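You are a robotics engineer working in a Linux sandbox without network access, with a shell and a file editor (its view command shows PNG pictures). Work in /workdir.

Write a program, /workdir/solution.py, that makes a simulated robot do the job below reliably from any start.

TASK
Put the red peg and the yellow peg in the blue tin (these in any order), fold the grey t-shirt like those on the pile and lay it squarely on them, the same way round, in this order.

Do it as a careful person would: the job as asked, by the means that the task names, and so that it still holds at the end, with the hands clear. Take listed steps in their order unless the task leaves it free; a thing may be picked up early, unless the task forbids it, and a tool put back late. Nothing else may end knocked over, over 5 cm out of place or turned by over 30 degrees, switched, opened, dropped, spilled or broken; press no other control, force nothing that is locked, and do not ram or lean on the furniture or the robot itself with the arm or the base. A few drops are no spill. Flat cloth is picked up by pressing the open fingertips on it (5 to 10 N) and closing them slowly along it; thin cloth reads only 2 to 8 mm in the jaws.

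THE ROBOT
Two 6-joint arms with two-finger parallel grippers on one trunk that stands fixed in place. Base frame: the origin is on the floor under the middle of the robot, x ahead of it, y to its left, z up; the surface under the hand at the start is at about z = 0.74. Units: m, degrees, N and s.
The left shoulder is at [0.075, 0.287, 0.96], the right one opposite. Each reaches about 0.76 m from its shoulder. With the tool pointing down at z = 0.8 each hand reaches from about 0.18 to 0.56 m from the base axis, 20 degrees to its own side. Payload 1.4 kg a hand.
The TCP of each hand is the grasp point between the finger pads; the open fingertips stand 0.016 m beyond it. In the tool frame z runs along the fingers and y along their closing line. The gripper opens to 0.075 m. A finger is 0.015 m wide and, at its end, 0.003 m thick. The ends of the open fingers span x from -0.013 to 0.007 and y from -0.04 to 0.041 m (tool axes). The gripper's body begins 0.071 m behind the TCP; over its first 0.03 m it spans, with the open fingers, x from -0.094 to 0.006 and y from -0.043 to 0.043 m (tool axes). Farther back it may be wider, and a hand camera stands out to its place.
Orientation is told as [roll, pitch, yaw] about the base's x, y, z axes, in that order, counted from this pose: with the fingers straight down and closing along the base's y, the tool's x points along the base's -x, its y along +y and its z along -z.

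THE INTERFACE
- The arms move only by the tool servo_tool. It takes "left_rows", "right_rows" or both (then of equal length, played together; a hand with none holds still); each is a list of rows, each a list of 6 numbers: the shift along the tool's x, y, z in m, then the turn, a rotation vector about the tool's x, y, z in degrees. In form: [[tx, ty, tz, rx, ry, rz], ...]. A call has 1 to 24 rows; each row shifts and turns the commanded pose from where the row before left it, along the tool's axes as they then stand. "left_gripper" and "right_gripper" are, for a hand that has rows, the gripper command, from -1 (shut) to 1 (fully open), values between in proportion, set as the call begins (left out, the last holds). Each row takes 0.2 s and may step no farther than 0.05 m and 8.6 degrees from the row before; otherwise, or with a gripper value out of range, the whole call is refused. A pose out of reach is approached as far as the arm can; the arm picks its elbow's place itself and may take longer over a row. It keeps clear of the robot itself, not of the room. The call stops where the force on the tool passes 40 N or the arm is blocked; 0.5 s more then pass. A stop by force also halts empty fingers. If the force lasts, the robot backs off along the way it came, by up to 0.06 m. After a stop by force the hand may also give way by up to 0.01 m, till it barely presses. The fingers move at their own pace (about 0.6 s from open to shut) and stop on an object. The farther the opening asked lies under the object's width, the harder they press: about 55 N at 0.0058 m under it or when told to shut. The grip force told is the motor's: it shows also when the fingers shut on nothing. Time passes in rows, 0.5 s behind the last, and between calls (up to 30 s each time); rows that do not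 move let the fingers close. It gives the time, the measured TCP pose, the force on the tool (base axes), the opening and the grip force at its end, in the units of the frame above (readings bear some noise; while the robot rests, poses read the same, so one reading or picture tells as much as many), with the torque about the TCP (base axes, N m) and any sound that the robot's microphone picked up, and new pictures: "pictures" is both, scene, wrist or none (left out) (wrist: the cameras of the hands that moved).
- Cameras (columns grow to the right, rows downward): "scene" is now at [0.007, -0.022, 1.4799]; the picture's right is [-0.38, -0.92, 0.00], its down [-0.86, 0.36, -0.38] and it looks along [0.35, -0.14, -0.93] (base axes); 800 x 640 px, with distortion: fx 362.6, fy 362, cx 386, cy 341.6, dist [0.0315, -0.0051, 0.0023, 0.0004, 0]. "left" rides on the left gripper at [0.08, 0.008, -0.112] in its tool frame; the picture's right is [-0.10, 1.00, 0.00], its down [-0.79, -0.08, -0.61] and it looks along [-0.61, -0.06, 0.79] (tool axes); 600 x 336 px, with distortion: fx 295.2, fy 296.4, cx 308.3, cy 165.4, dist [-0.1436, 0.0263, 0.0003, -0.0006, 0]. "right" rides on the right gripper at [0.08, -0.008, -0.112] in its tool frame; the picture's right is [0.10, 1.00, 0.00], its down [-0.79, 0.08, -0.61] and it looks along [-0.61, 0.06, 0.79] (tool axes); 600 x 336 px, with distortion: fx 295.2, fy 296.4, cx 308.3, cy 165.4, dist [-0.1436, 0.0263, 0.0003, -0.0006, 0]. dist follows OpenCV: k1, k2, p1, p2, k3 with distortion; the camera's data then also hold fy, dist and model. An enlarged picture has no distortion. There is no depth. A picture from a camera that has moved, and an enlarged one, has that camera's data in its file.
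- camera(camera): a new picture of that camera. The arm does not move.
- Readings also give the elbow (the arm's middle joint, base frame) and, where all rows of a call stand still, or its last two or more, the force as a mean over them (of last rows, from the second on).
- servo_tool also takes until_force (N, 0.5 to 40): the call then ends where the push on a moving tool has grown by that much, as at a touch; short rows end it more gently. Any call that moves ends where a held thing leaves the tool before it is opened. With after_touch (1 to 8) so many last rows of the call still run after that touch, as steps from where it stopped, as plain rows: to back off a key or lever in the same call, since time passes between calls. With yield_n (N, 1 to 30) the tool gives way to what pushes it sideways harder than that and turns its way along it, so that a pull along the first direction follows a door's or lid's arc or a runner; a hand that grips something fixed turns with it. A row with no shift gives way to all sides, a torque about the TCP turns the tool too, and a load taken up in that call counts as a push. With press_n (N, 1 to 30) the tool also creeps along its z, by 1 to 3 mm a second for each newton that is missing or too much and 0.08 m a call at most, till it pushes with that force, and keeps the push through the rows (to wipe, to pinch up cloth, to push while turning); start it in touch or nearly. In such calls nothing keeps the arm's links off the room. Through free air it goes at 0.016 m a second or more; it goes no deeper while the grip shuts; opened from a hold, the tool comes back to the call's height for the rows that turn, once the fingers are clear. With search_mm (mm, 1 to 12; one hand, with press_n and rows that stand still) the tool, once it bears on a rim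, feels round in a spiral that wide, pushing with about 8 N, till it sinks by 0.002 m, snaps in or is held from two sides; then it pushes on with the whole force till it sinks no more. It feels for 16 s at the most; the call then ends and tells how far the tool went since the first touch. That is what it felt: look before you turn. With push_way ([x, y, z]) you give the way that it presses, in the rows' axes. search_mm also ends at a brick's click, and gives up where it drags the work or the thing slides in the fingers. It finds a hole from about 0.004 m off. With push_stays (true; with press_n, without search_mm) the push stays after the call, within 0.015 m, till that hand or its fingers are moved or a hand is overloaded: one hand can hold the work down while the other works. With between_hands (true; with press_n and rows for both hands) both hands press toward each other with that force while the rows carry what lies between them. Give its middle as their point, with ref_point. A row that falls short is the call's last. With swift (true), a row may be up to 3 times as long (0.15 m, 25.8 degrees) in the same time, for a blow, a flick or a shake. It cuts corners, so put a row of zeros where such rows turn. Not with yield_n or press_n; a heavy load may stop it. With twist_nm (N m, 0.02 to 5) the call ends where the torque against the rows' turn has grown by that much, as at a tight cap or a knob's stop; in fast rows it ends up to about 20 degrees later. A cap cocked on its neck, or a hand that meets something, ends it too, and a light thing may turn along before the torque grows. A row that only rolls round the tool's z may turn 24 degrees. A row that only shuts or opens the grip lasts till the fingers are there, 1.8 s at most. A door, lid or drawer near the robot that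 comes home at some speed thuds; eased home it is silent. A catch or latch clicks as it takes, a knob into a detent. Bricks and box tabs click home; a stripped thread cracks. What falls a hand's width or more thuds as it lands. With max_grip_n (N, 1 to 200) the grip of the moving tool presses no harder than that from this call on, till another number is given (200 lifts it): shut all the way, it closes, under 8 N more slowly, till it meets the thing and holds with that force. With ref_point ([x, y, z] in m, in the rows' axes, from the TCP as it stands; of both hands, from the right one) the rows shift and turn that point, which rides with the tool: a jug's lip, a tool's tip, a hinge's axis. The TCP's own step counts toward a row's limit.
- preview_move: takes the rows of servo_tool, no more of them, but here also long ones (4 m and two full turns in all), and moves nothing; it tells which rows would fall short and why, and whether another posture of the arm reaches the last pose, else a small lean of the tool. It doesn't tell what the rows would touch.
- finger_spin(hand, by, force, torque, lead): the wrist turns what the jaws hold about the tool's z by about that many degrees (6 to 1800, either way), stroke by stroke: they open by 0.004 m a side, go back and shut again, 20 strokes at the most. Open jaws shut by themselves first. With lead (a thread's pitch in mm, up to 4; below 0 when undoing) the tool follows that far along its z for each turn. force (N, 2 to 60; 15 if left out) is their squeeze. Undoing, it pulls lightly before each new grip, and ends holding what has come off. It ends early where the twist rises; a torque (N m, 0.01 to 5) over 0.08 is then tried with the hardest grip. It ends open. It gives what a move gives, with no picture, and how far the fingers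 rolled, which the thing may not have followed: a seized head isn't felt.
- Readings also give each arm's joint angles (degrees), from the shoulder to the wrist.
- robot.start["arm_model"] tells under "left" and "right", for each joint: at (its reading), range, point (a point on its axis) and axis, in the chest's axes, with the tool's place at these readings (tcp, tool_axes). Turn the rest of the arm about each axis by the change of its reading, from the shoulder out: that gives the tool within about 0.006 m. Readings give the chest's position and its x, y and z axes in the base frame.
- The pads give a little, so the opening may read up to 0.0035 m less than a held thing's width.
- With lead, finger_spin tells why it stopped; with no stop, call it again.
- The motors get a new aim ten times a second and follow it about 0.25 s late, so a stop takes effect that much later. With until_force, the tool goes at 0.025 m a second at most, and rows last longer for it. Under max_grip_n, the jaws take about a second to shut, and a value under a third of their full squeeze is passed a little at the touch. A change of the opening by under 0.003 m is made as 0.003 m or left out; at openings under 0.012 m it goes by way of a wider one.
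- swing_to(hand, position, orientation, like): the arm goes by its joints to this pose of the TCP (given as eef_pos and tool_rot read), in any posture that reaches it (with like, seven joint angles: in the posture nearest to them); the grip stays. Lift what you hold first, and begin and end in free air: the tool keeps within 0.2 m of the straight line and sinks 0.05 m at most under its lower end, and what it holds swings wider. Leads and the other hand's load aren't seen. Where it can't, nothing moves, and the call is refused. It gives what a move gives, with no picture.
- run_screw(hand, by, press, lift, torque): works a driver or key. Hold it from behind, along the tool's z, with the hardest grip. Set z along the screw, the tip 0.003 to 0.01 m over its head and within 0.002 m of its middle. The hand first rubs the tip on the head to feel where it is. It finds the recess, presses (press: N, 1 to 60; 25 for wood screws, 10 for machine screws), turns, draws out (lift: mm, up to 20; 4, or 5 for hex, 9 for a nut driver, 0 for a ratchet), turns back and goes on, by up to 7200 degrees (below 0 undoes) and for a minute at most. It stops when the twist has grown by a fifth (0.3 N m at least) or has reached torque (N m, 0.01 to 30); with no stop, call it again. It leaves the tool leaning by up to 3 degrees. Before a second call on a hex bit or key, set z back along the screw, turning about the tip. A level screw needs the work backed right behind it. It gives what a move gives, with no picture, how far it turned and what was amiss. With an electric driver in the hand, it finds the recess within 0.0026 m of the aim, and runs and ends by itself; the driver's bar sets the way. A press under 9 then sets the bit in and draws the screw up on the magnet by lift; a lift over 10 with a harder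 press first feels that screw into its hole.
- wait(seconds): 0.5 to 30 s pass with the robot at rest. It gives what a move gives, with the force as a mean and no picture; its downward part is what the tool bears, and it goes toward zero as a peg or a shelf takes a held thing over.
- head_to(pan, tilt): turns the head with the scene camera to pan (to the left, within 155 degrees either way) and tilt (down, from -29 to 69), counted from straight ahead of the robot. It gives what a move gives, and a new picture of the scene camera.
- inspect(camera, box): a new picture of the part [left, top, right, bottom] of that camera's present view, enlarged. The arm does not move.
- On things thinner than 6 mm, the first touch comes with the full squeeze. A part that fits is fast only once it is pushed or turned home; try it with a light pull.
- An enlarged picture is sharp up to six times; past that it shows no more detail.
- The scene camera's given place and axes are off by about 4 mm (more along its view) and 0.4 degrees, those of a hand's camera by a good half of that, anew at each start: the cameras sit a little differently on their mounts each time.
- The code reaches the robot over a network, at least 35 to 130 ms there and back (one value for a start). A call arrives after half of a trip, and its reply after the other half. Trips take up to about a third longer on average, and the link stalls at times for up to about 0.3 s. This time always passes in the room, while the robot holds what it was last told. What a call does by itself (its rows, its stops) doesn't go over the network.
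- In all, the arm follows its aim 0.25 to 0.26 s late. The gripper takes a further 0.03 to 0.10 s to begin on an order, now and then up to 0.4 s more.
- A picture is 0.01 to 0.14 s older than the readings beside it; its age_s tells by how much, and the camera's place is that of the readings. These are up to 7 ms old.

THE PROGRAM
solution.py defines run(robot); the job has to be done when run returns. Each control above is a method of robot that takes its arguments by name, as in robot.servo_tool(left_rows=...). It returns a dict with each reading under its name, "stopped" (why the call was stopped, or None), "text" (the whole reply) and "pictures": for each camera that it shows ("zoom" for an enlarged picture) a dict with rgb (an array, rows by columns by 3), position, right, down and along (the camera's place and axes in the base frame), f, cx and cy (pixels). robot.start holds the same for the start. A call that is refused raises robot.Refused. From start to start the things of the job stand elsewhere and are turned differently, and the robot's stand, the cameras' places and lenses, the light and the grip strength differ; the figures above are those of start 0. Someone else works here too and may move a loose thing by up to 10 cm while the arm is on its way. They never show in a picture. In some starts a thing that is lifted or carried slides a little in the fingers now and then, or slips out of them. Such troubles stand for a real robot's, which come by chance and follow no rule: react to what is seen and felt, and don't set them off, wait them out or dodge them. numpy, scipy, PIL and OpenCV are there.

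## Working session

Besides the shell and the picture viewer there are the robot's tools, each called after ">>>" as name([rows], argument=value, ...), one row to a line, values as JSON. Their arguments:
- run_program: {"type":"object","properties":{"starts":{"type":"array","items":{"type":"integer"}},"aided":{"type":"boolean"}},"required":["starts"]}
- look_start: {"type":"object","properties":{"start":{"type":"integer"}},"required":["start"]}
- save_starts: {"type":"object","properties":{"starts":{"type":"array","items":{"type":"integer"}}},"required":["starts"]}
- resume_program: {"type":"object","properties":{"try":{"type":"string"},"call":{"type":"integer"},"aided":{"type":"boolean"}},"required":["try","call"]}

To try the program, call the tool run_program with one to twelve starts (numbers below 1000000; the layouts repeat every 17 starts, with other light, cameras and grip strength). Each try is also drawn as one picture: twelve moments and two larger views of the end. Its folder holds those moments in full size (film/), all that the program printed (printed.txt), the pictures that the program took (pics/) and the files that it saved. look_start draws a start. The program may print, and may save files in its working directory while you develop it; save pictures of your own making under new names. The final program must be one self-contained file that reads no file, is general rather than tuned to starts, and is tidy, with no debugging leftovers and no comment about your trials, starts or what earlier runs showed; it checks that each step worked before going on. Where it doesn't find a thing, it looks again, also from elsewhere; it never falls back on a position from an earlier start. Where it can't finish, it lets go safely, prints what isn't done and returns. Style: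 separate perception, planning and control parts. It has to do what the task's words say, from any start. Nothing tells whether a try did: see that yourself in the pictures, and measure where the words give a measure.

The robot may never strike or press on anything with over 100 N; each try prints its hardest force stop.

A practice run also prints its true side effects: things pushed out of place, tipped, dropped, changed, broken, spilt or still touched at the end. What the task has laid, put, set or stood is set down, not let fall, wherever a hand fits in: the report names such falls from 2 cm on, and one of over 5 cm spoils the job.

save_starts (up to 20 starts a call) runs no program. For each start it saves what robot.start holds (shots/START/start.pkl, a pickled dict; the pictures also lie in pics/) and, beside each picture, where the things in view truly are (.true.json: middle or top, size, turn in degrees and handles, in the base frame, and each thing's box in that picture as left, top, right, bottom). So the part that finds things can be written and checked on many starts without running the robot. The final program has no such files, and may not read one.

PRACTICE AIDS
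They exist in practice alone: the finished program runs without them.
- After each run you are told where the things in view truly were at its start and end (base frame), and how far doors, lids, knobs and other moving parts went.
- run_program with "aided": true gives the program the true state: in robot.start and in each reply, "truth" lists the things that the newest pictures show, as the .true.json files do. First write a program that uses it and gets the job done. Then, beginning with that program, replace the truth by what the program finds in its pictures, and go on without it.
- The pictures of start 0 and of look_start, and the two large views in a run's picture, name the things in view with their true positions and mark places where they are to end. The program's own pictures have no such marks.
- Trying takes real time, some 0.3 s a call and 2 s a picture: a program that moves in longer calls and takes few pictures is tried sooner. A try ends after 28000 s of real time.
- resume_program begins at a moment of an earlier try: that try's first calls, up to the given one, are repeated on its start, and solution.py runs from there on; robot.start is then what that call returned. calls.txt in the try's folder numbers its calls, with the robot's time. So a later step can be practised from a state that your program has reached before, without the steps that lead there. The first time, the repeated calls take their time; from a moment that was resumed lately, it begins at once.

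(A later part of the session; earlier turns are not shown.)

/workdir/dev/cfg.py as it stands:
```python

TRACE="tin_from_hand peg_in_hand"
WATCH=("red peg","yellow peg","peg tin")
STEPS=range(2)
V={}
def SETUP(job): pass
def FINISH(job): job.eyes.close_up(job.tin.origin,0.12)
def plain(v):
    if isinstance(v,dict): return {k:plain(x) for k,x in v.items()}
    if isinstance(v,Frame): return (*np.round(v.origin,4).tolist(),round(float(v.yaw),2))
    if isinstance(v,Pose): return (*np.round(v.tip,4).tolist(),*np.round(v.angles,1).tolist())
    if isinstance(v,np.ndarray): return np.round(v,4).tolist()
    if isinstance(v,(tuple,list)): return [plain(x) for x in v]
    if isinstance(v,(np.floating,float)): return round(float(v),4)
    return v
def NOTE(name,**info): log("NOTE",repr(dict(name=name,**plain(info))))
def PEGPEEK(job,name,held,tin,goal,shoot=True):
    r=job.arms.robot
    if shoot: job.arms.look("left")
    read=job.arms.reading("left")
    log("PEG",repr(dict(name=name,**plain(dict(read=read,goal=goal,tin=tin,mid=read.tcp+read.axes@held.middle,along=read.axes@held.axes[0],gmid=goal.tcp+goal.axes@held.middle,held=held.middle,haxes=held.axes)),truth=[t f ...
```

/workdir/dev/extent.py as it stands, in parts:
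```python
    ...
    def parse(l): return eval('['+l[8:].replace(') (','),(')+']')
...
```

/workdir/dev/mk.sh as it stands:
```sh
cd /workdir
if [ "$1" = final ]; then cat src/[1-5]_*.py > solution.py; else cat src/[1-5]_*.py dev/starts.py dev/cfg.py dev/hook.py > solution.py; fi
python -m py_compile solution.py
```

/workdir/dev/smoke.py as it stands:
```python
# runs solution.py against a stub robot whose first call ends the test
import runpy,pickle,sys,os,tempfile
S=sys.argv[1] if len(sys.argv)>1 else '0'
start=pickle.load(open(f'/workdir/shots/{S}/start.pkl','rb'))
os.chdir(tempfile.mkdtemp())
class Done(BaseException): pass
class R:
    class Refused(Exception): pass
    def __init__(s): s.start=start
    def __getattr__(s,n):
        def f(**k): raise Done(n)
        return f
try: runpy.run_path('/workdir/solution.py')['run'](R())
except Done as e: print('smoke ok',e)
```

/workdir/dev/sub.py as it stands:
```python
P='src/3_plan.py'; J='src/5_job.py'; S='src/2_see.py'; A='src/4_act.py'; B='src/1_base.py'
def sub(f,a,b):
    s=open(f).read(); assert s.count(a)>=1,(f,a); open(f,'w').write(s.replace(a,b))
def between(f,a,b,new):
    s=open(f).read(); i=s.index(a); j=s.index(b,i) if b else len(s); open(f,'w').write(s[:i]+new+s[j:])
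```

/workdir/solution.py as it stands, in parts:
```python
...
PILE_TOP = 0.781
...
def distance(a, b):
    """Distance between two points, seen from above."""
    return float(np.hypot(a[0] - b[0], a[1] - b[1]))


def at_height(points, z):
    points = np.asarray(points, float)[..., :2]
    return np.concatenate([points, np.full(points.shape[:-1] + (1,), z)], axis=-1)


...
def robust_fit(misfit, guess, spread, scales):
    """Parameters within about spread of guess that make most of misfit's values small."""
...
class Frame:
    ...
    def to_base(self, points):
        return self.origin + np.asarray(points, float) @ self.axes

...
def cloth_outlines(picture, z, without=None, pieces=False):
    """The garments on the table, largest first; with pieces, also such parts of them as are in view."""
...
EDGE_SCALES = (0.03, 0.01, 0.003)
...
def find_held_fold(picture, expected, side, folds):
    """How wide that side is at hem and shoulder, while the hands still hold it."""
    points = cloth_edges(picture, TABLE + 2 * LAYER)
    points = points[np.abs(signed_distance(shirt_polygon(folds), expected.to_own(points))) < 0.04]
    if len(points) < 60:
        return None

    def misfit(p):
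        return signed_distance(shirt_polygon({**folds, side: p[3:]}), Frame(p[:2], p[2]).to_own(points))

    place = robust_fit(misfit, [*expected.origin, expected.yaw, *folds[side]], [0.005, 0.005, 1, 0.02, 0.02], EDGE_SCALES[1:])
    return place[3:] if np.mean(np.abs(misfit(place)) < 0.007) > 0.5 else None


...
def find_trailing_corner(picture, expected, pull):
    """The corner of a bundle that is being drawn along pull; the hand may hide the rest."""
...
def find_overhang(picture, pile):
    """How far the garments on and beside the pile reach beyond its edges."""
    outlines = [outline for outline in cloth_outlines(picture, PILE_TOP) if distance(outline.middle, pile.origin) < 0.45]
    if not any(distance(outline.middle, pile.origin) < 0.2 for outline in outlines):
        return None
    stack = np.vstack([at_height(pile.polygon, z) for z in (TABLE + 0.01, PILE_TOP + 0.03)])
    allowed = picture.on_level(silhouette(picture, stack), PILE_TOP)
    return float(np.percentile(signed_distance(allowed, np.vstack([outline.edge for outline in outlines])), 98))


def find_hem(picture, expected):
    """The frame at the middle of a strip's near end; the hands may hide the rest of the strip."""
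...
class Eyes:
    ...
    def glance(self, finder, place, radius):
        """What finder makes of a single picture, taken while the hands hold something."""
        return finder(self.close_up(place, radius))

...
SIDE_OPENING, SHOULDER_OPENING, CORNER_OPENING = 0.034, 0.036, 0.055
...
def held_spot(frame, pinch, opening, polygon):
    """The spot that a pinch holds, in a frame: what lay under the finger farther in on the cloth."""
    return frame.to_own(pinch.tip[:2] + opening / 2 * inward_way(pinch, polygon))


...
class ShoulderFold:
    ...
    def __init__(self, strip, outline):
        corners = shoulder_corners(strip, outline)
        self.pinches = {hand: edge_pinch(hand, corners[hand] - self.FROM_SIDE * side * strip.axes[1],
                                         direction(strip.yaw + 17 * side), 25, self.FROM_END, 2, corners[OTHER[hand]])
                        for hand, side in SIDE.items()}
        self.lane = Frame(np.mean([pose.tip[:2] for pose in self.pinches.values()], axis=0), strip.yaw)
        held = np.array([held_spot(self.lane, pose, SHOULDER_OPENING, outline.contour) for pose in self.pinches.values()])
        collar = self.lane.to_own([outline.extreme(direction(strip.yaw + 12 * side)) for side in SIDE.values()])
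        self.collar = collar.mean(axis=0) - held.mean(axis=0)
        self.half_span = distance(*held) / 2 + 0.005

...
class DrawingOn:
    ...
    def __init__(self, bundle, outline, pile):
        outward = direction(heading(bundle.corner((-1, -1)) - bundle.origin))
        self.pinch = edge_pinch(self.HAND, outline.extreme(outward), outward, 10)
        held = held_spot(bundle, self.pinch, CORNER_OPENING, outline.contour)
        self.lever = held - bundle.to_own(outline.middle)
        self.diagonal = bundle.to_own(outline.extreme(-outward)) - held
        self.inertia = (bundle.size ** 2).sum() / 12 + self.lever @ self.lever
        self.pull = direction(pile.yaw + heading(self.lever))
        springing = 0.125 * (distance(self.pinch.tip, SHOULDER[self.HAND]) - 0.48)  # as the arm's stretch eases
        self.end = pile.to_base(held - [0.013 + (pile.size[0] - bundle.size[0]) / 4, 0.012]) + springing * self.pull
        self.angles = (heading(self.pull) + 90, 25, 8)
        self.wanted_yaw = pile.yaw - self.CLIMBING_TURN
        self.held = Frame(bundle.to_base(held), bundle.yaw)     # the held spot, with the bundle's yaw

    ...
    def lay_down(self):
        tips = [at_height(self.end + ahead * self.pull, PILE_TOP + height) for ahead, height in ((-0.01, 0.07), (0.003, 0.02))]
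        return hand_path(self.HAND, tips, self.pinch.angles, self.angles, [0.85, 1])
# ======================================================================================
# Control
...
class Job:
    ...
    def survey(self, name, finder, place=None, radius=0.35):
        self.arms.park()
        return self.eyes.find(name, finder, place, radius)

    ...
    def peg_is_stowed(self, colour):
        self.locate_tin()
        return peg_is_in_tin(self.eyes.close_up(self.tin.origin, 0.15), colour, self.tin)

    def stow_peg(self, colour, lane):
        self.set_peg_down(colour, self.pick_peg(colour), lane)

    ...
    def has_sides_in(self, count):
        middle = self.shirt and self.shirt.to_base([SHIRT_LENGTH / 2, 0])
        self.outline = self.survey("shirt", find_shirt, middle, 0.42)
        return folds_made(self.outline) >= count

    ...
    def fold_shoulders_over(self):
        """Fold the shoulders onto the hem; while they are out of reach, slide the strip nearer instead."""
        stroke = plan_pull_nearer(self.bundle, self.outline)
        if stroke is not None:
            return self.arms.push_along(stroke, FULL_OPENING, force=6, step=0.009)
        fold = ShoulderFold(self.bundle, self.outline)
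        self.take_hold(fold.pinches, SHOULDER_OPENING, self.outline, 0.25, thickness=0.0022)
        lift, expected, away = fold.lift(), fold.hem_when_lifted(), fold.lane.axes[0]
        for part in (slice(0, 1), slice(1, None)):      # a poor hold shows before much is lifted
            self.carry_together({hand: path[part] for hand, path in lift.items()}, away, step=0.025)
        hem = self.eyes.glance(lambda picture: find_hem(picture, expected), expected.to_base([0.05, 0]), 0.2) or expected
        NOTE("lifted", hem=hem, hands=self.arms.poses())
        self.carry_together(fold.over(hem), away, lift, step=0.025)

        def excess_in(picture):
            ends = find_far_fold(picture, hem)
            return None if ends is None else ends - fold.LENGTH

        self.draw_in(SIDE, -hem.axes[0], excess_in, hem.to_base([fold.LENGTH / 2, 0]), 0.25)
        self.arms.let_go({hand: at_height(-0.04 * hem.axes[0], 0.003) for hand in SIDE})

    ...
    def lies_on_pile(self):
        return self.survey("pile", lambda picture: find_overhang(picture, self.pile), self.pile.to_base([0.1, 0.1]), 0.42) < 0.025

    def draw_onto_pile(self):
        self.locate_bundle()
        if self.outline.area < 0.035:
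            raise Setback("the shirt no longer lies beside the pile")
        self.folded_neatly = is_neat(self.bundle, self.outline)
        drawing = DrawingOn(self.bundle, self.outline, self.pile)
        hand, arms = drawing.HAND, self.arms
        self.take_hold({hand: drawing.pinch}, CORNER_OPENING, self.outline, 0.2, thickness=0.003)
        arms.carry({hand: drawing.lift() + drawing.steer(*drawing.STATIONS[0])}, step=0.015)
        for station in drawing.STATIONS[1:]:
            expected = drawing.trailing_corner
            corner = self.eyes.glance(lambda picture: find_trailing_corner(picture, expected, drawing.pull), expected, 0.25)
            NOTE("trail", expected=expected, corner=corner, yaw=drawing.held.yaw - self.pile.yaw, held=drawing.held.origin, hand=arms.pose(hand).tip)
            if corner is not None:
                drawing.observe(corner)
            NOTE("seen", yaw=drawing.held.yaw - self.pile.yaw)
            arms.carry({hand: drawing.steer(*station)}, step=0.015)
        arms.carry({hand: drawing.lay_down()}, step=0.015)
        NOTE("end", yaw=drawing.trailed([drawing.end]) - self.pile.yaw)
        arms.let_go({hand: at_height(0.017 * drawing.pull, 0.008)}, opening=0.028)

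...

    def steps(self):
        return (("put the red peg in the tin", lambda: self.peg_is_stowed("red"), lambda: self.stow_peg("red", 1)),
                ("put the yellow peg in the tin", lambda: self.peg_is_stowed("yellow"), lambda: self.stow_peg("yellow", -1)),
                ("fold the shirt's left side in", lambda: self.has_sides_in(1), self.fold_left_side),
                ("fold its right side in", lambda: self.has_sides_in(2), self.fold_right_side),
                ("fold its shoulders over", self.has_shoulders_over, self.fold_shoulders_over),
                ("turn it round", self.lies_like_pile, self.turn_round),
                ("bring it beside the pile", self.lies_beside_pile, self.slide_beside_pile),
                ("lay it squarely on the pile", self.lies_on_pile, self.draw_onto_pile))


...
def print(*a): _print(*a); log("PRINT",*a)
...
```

```bash
cd /workdir; python dev/pegs.py '060_start*' | grep release; for s in 2 8 113; do grep -B9 -A7 "name': 'release'" runs/060_start$s/log.txt | cut -c1-130 | grep -v "^PEG\|pic:\|  wait\| wait"| head -14; echo; done
```

```text
  2 r release  far 0.71 goal [-4. 16.] read [-1. 17.] true [13. 21.] err [14.  5.] z 0.776 0.778 0.763 tilt 59 pegpitch 23 T 18 yawerr -3 vs tin 0 
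  2 y release  far 0.71 goal [ -4. -16.] read [ -0. -15.] true [  0. -10.] err [1. 5.] z 0.771 0.777 0.764 tilt 59 pegpitch 23 T 20 yawerr -3 vs tin 1 
  7 r release  far 0.67 goal [-4. 16.] read [-3. 16.] true [-2. 18.] err [1. 2.] z 0.766 0.763 0.762 tilt 50 pegpitch 16 T 17 yawerr 3 vs tin 3 
  7 y release  far 0.67 goal [ -4. -16.] read [ -3. -16.] true [ -1. -12.] err [1. 4.] z 0.765 0.762 0.761 tilt 48 pegpitch 14 T 13 yawerr 1 vs tin 2 
  8 r release  far 0.75 goal [-16.   4.] read [-14.   4.] true [-13.  -6.] err [  1. -10.] z 0.780 0.782 0.772 tilt 65 pegpitch 28 T 29 yawerr 3 vs tin -37 
  8 y release  far 0.75 goal [-16.  -4.] read [-12.  -4.] true [-11. -13.] err [ 2. -8.] z 0.776 0.790 0.780 tilt 63 pegpitch 27 T 28 yawerr 5 vs tin 43 
 11 r release  far 0.68 goal [-4. 16.] read [-3. 15.] true [ 6. 23.] err [8. 9.] z 0.768 0.761 0.766 tilt 56 pegpitch 20 T 22 yawerr -5 vs tin -4 
 11 y release  far 0.68 goal [ -4. -16.] read [ -2. -16.] true [ 9. -9.] err [11.  7.] z 0.771 0.765 0.768 tilt 61 pegpitch 24 T 26 yawerr -3 vs tin -1 
113 r release  far 0.68 goal [-4. 16.] read [-1. 14.] true [ 3. 23.] err [4. 9.] z 0.767 0.758 0.765 tilt 55 pegpitch 19 T 20 yawerr -3 vs tin -2 
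113 y release  far 0.68 goal [ -4. -16.] read [ -3. -17.] true [  8. -10.] err [11.  8.] z 0.771 0.763 0.768 tilt 60 pegpitch 24 T 25 yawerr -4 vs tin -3 
115 r release  far 0.65 goal [-4. 16.] read [-3. 15.] true [ 1. 21.] err [4. 6.] z 0.772 0.765 0.768 tilt 42 pegpitch 27 T 27 yawerr -0 vs tin 0 
115 y release  far 0.65 goal [ -4. -16.] read [ -2. -16.] true [ -0. -15.] err [2. 1.] z 0.762 0.755 0.759 tilt 44 pegpitch 10 T 11 yawerr -1 vs tin -1 
      d l[-5.  0. -4.]
 26   32.9 servo l1 [0.734 0.143 0.771] [-9. 58.  0.] F[-5.  1.  1.] w12.9 g52 
      d l[-2. -1. -1.]
 27   34.2 servo l4 [0.736 0.145 0.762] [-9. 58.  0.] F[-6.  1.  2.] w12.9 g52 P 
      d l[  1.   1. -10.]
 28   35.2 servo l2 [0.739 0.144 0.761] [-9. 59. -0.] F[-3.  1.  3.] w12.9 g52 P 
 31   37.0 servo l1 [0.74  0.144 0.762] [-9. 59. -0.] F[-3.  1.  1.] w24.8 g0 
 32   40.0 servo l12 [0.632 0.159 0.849] [-12.  54.  -1.] F[ 2. -1.  0.] w24.8 g0 
      d l[ -3.   3. -10.]
 33   44.1 servo l18 [0.256 0.422 0.985] [20. 12. -1.] F[2. 0. 1.] w24.8 g0 
      d l[ 6.  2. -0.]
      T ('red peg', [0.761, 0.148, 0.752], -12.0, 0) ('peg tin', [0.743, 0.129, 0.744], -103.0, None) ('yellow peg', [0.466, 0.129
--
      d l[-4. -0. -3.]

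      d l[-0.  1.  6.]
 28   35.0 servo l1 [0.78  0.152 0.787] [-6. 64. -0.] F[-5.  1.  2.] w14.6 g59 
      d l[ 1. -1.  4.]
 29   36.4 servo l4 [0.779 0.153 0.771] [-7. 64.  0.] F[-5.  2.  1.] w14.6 g59 P 
      d l[ -0.   0. -12.]
 30   37.4 servo l2 [0.781 0.153 0.771] [-7. 65. -0.] F[-7.  2.  4.] w14.6 g58 P 
 33   39.4 servo l1 [0.781 0.153 0.771] [-7. 65.  0.] F[-4.  1.  2.] w26.6 g0 
 34   42.4 servo l12 [0.669 0.172 0.852] [-8. 58.  1.] F[ 3. -1. -1.] w26.6 g0 
      d l[-1.  0. -9.]
 35   46.5 servo l18 [0.25  0.418 0.984] [21. 11. -0.] F[ 1. -0.  1.] w26.6 g0 
      d l[ 0. -2. -1.]
      T ('red peg', [0.788, 0.144, 0.752], -9.0, 0) ('peg tin', [0.795, 0.152, 0.744], -56.0, None) ('yellow peg', [0.501, 0.135, 
--
      d l[-2.  1.  4.]

 25   31.9 servo l1 [0.719 0.211 0.767] [16. 53.  0.] F[-2. -0.  1.] w16.9 g50 
      d l[-1. -1. -1.]
 26   33.3 servo l4 [0.721 0.212 0.758] [16. 54. -0.] F[-2.  1.  0.] w16.9 g50 P 
      d l[  0.  -0. -10.]
 27   34.3 servo l2 [0.72  0.212 0.752] [17. 54. -0.] F[-2. -0.  1.] w16.9 g50 P 
 28   35.3 servo l2 [0.721 0.212 0.748] [17. 54. -1.] F[-4.  0.  2.] w16.9 g50 P 
 29   36.3 servo l2 [0.723 0.211 0.748] [17. 55. -1.] F[-6.  1.  4.] w16.9 g50 P 
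 32   38.5 servo l1 [0.724 0.211 0.748] [17. 55. -1.] F[-0. -0.  2.] w28.9 g0 
 33   41.9 servo l14 [0.614 0.156 0.852] [15. 49.  1.] F[ 3. -1. -1.] w28.9 g0 
      d l[ 2. -3. -6.]
 34   46.1 servo l18 [0.245 0.421 0.989] [21. 10.  1.] F[ 0. -0. -1.] w28.9 g0 
      d l[-5.  1.  4.]
      T ('red peg', [0.724, 0.214, 0.752], -167.0, 0) ('peg tin', [0.728, 0.192, 0.744], -75.0, None) ('yellow peg', [0.467, 0.122
--
```

```bash
cd /workdir; cat dev/extent.py; cat dev/lib.py; ls runs/057_start102 runs/057_start102/film; ls runs/057_start102/pics | tail -5; tail -3 runs/057_start102/calls.txt | cut -c1-200; awk 'length>120{print FILENAME":"FNR": "length}' src/*.py
```

```text
import sys,re,glob,numpy as np
np.set_printoptions(precision=0,suppress=True,linewidth=220)
rows=[]
for pat in sys.argv[1:]:
  for run in sorted(glob.glob(f'/workdir/runs/{pat}'),key=lambda r:int(r.split('start')[-1])):
    T=[l for l in open(run+'/log.txt') if l.startswith('      T')]
    def parse(l): return eval('['+l[8:].replace(') (','),(')+']')
    if not T: continue
    last=parse(T[-1]); sh=[t for t in last if t[0]=='grey t-shirt']; top=[t for t in last if t[0]!='grey t-shirt' and t[1][2]>0.76]
    if not sh or not top: continue
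    sh,top=sh[0],top[0]; a=np.radians(top[2]+90); R=np.array([[np.cos(a),np.sin(a)],[-np.sin(a),np.cos(a)]])
    f=lambda p:(np.array(p)[...,:2]-top[1][:2])@R.T*1000
    C=f(sh[4])
    if abs(f(sh[5])).max()>60: continue
    e=np.r_[C[:,0].max()-122,-122-C[:,0].min(),C[:,1].max()-107.5,-107.5-C[:,1].min(),f(sh[5]),f(sh[2])[1]]
    rows.append(e); print(run.split('/')[-1].ljust(13),len(C),'out F N L R | c | neck v',e)
rows=np.array(rows); print('mean',rows.mean(0),'std',rows.std(0))
import sys,re,glob; sys.path.insert(0,'/workdir/dev')
from util import *
for _f in sorted(glob.glob('/workdir/src/[1-3]_*.py')): exec(open(_f).read())
np.set_printoptions(precision=3,suppress=True,linewidth=220)
def runs(pat): return sorted(glob.glob(f'/workdir/runs/{pat}'),key=lambda r:(r.split('_start')[0],int(r.split('start')[-1].split('_')[0])))
def name(run): return run.split('start')[-1]
def events(run):
    """list of dict(step, kind 'pic'|'peek'|'found'|'truth', ...) in order"""
    files={c:sorted(glob.glob(f'{run}/pics/*_{c}.png')) for c in ('zoom','scene','left','right')}
    for c in ('scene','left','right'): files[c]=[f for f in files[c] if '/000_' not in f]
    tips={}; k={c:0 for c in files}; step=None; out=[]; last=None
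    for l in open(run+'/log.txt'):
        if l.startswith('=='): step=l.split()[1].strip(';')
        for h,v in re.findall(r' ([lr])\d+ \[([^\]]*)\]',l if 'servo' in l else ''): tips[{'l':'left','r':'right'}[h]]=np.array(v.split(),float)
        m=re.search(r'pic:(\w+)',l)
        if m and k[m[1]]<len(files[m[1]]):
            last=dict(step=step,cam=m[1],file=files[m[1]][k[m[1]]],found=[],tips=dict(tips),peek=None,truth=last and last['truth']); k[m[1]]+=1; out.append(last)
        elif l.startswith('PEEK'): last['peek']=eval(l[5:])
        elif l.startswith('   >') and last: last['found'].append(l[5:].strip())
        elif l.startswith('      T') and last: last['truth']=eval('['+l[8:].replace(') (','),(')+']')
    return out
def fr(t): return Frame(np.array(t[:2]),t[2])
def bgr(d): return cv2.cvtColor(np.ascontiguousarray(d['rgb']),cv2.COLOR_RGB2BGR)
def dots(a,p,pts,z,col,r=1):
    for q in p.project(at_height(pts,z)): cv2.circle(a,tuple(map(int,q)),r,col,-1)
def poly(a,p,pts,z,col): cv2.polylines(a,[np.int32(p.project(at_height(pts,z)))],True,col,1)
def label(a,t): cv2.putText(a,t,(8,24),0,0.7,(0,255,255),2); return a
def show(ims,cols,w=None): cv2.imwrite('/workdir/tmp/a.png',sheet(ims,cols,w))
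def outline_near(picture, places, z):
    outlines=[o for o in cloth_outlines(picture,z) if signed_distance(o.contour,places).min()<0.05]
    return min(outlines,key=lambda o:np.linalg.norm(o.middle-np.reshape(places,(-1,2)),axis=1).min(),default=None)
runs/057_start102:
calls.txt
film
film.png
log.txt
pics
printed.txt
solution.py

runs/057_start102/film:
00_0s.png
01_24s.png
02_44s.png
03_69s.png
04_88s.png
05_112s.png
06_152s.png
07_174s.png
08_217s.png
09_275s.png
10_327s.png
11_393s.png
265_zoom.png
273_zoom.json
273_zoom.png
274_zoom.json
274_zoom.png
236 392.7 s servo_tool
237 392.7 s inspect
238 392.8 s inspect
src/2_see.py:317: 126
src/2_see.py:360: 121
src/3_plan.py:449: 122
src/3_plan.py:552: 127
src/5_job.py:236: 121
src/5_job.py:277: 130
src/5_job.py:290: 124
src/5_job.py:291: 149
src/5_job.py:331: 125
```

```bash
cd /workdir; cat > tmp/e.py <<'E'
exec(open('dev/sub.py').read())
import re
t=open(J).read()
t=''.join(l for l in t.splitlines(True) if not re.match(r'\s+(NOTE|PEGPEEK)\(',l))
open(J,'w').write(t)
sub(J,"""        hem = self.eyes.glance(lambda picture: find_hem(picture, expected), expected.to_base([0.05, 0]), 0.2) or expected
""","""        hem = self.eyes.glance(lambda picture: find_hem(picture, expected), expected.to_base([0.05, 0]), 0.2)
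        hem = hem or expected
""")
sub(J,"""        return self.survey("pile", lambda picture: find_overhang(picture, self.pile), self.pile.to_base([0.1, 0.1]), 0.42) < 0.025
""","""        between = self.pile.to_base([0.1, 0.1])
        return self.survey("pile", lambda picture: find_overhang(picture, self.pile), between, 0.42) < 0.025
""")
sub(J,"""            corner = self.eyes.glance(lambda picture: find_trailing_corner(picture, expected, drawing.pull), expected, 0.25)
""","""            corner = self.eyes.glance(lambda picture: find_trailing_corner(picture, expected, drawing.pull),
                                      expected, 0.25)
""")
sub(J,"""        return (("put the red peg in the tin", lambda: self.peg_is_stowed("red"), lambda: self.stow_peg("red", 1)),
                ("put the yellow peg in the tin", lambda: self.peg_is_stowed("yellow"), lambda: self.stow_peg("yellow", -1)),
                ("fold the shirt's left side in", lambda: self.has_sides_in(1), self.fold_left_side),
""","""        def peg_step(colour, lane):
            return (f"put the {colour} peg in the tin",
                    lambda: self.peg_is_stowed(colour), lambda: self.stow_peg(colour, lane))

        return (peg_step("red", 1),
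                peg_step("yellow", -1),
                ("fold the shirt's left side in", lambda: self.has_sides_in(1), self.fold_left_side),
""")
sub(J,"""    def steps(self):
""","""    def steps(self):
        \"\"\"The name, the test and the action of each step.\"\"\"
""")
sub(S,"""    place = robust_fit(misfit, [*expected.origin, expected.yaw, *folds[side]], [0.005, 0.005, 1, 0.02, 0.02], EDGE_SCALES[1:])
""","""    place = robust_fit(misfit, [*expected.origin, expected.yaw, *folds[side]],
                       [0.005, 0.005, 1, 0.02, 0.02], EDGE_SCALES[1:])
""")
sub(S,"""    outlines = [outline for outline in cloth_outlines(picture, PILE_TOP) if distance(outline.middle, pile.origin) < 0.45]
""","""    outlines = [outline for outline in cloth_outlines(picture, PILE_TOP)
                if distance(outline.middle, pile.origin) < 0.45]
""")
sub(P,"""        held = np.array([held_spot(self.lane, pose, SHOULDER_OPENING, outline.contour) for pose in self.pinches.values()])
""","""        held = np.array([held_spot(self.lane, pose, SHOULDER_OPENING, outline.contour)
                         for pose in self.pinches.values()])
""")
sub(P,"""        tips = [at_height(self.end + ahead * self.pull, PILE_TOP + height) for ahead, height in ((-0.01, 0.07), (0.003, 0.02))]
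""","""        tips = [at_height(self.end + ahead * self.pull, PILE_TOP + height)
                for ahead, height in ((-0.01, 0.07), (0.003, 0.02))]
""")
sub(P,"[0.013 + (pile.size[0]","[0.011 + (pile.size[0]")
E
python tmp/e.py; cp dev/cfg_plain.py dev/cfg.py; sh dev/mk.sh final; python dev/smoke.py 7; awk 'length>120{print FILENAME":"FNR": "length}' solution.py; grep -n "NOTE\|PEEK\|truth\|log(" solution.py; python -m pyflakes solution.py 2>&1 | head; wc -l solution.py
```

```text
smoke ok servo_tool
244:        red, green, blue = np.moveaxis(np.log(smooth + 6), -1, 0)
python3.13: No module named pyflakes
1864 solution.py
```

```bash
cd /workdir; cat > dev/unused.py <<'E'
import ast,re,builtins,symtable
src=open('/workdir/solution.py').read(); tree=ast.parse(src)
names=set()
for n in ast.walk(tree):
    if isinstance(n,(ast.FunctionDef,ast.ClassDef)): names.add(n.name)
for n in tree.body+[m for c in tree.body if isinstance(c,ast.ClassDef) for m in c.body]:
    if isinstance(n,ast.Assign):
        for t in n.targets:
            for x in ast.walk(t):
                if isinstance(x,ast.Name): names.add(x.id)
print('used once:',[k for k in names if len(re.findall(r'\b'+k+r'\b',src))<2])
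top=symtable.symtable(src,'s','exec'); known={s.get_name() for s in top.get_symbols() if s.is_assigned() or s.is_imported() or s.is_namespace()}|set(dir(builtins))
def walk(t):
    for s in t.get_symbols():
        if s.is_global() and s.get_name() not in known: print('undefined',s.get_name(),t.get_name())
        if t.get_type()=='function' and s.is_local() and not s.is_referenced() and not s.get_name().startswith(('_','.')) and s.get_name()!='self':
            if not any(s.get_name() in [q.get_name() for q in c.get_symbols()] for c in t.get_children()): print('unused local',s.get_name(),t.get_name())
    for c in t.get_children(): walk(c)
walk(top)
E
python dev/unused.py
```

```text
used once: ['run']
unused local spacing along_sides
unused local least contours
unused local ground find_peg
unused local corner tin_shell
unused local points tangents
unused local bare depth_on_cloth
unused local place close_up
unused local radius close_up
unused local hand hand_path
unused local first hand_path
unused local last hand_path
unused local shirt plan_side_pinches
unused local pinches pinched_spots
unused local polygon pinched_spots
unused local shirt plan_side_fold
unused local flap plan_side_fold
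unused local pose nearest_on
unused local strip shoulder_corners
unused local outline shoulder_corners
unused local corners __init__
unused local turn plan_turning_stroke
unused local yaw plan_turning_stroke
unused local tilt plan_slide
unused local rest follow
unused local rows stay
unused local height travel
unused local opening let_go
unused local opening push_along
unused local offsets push_along
unused local part fold_shoulders_over
```

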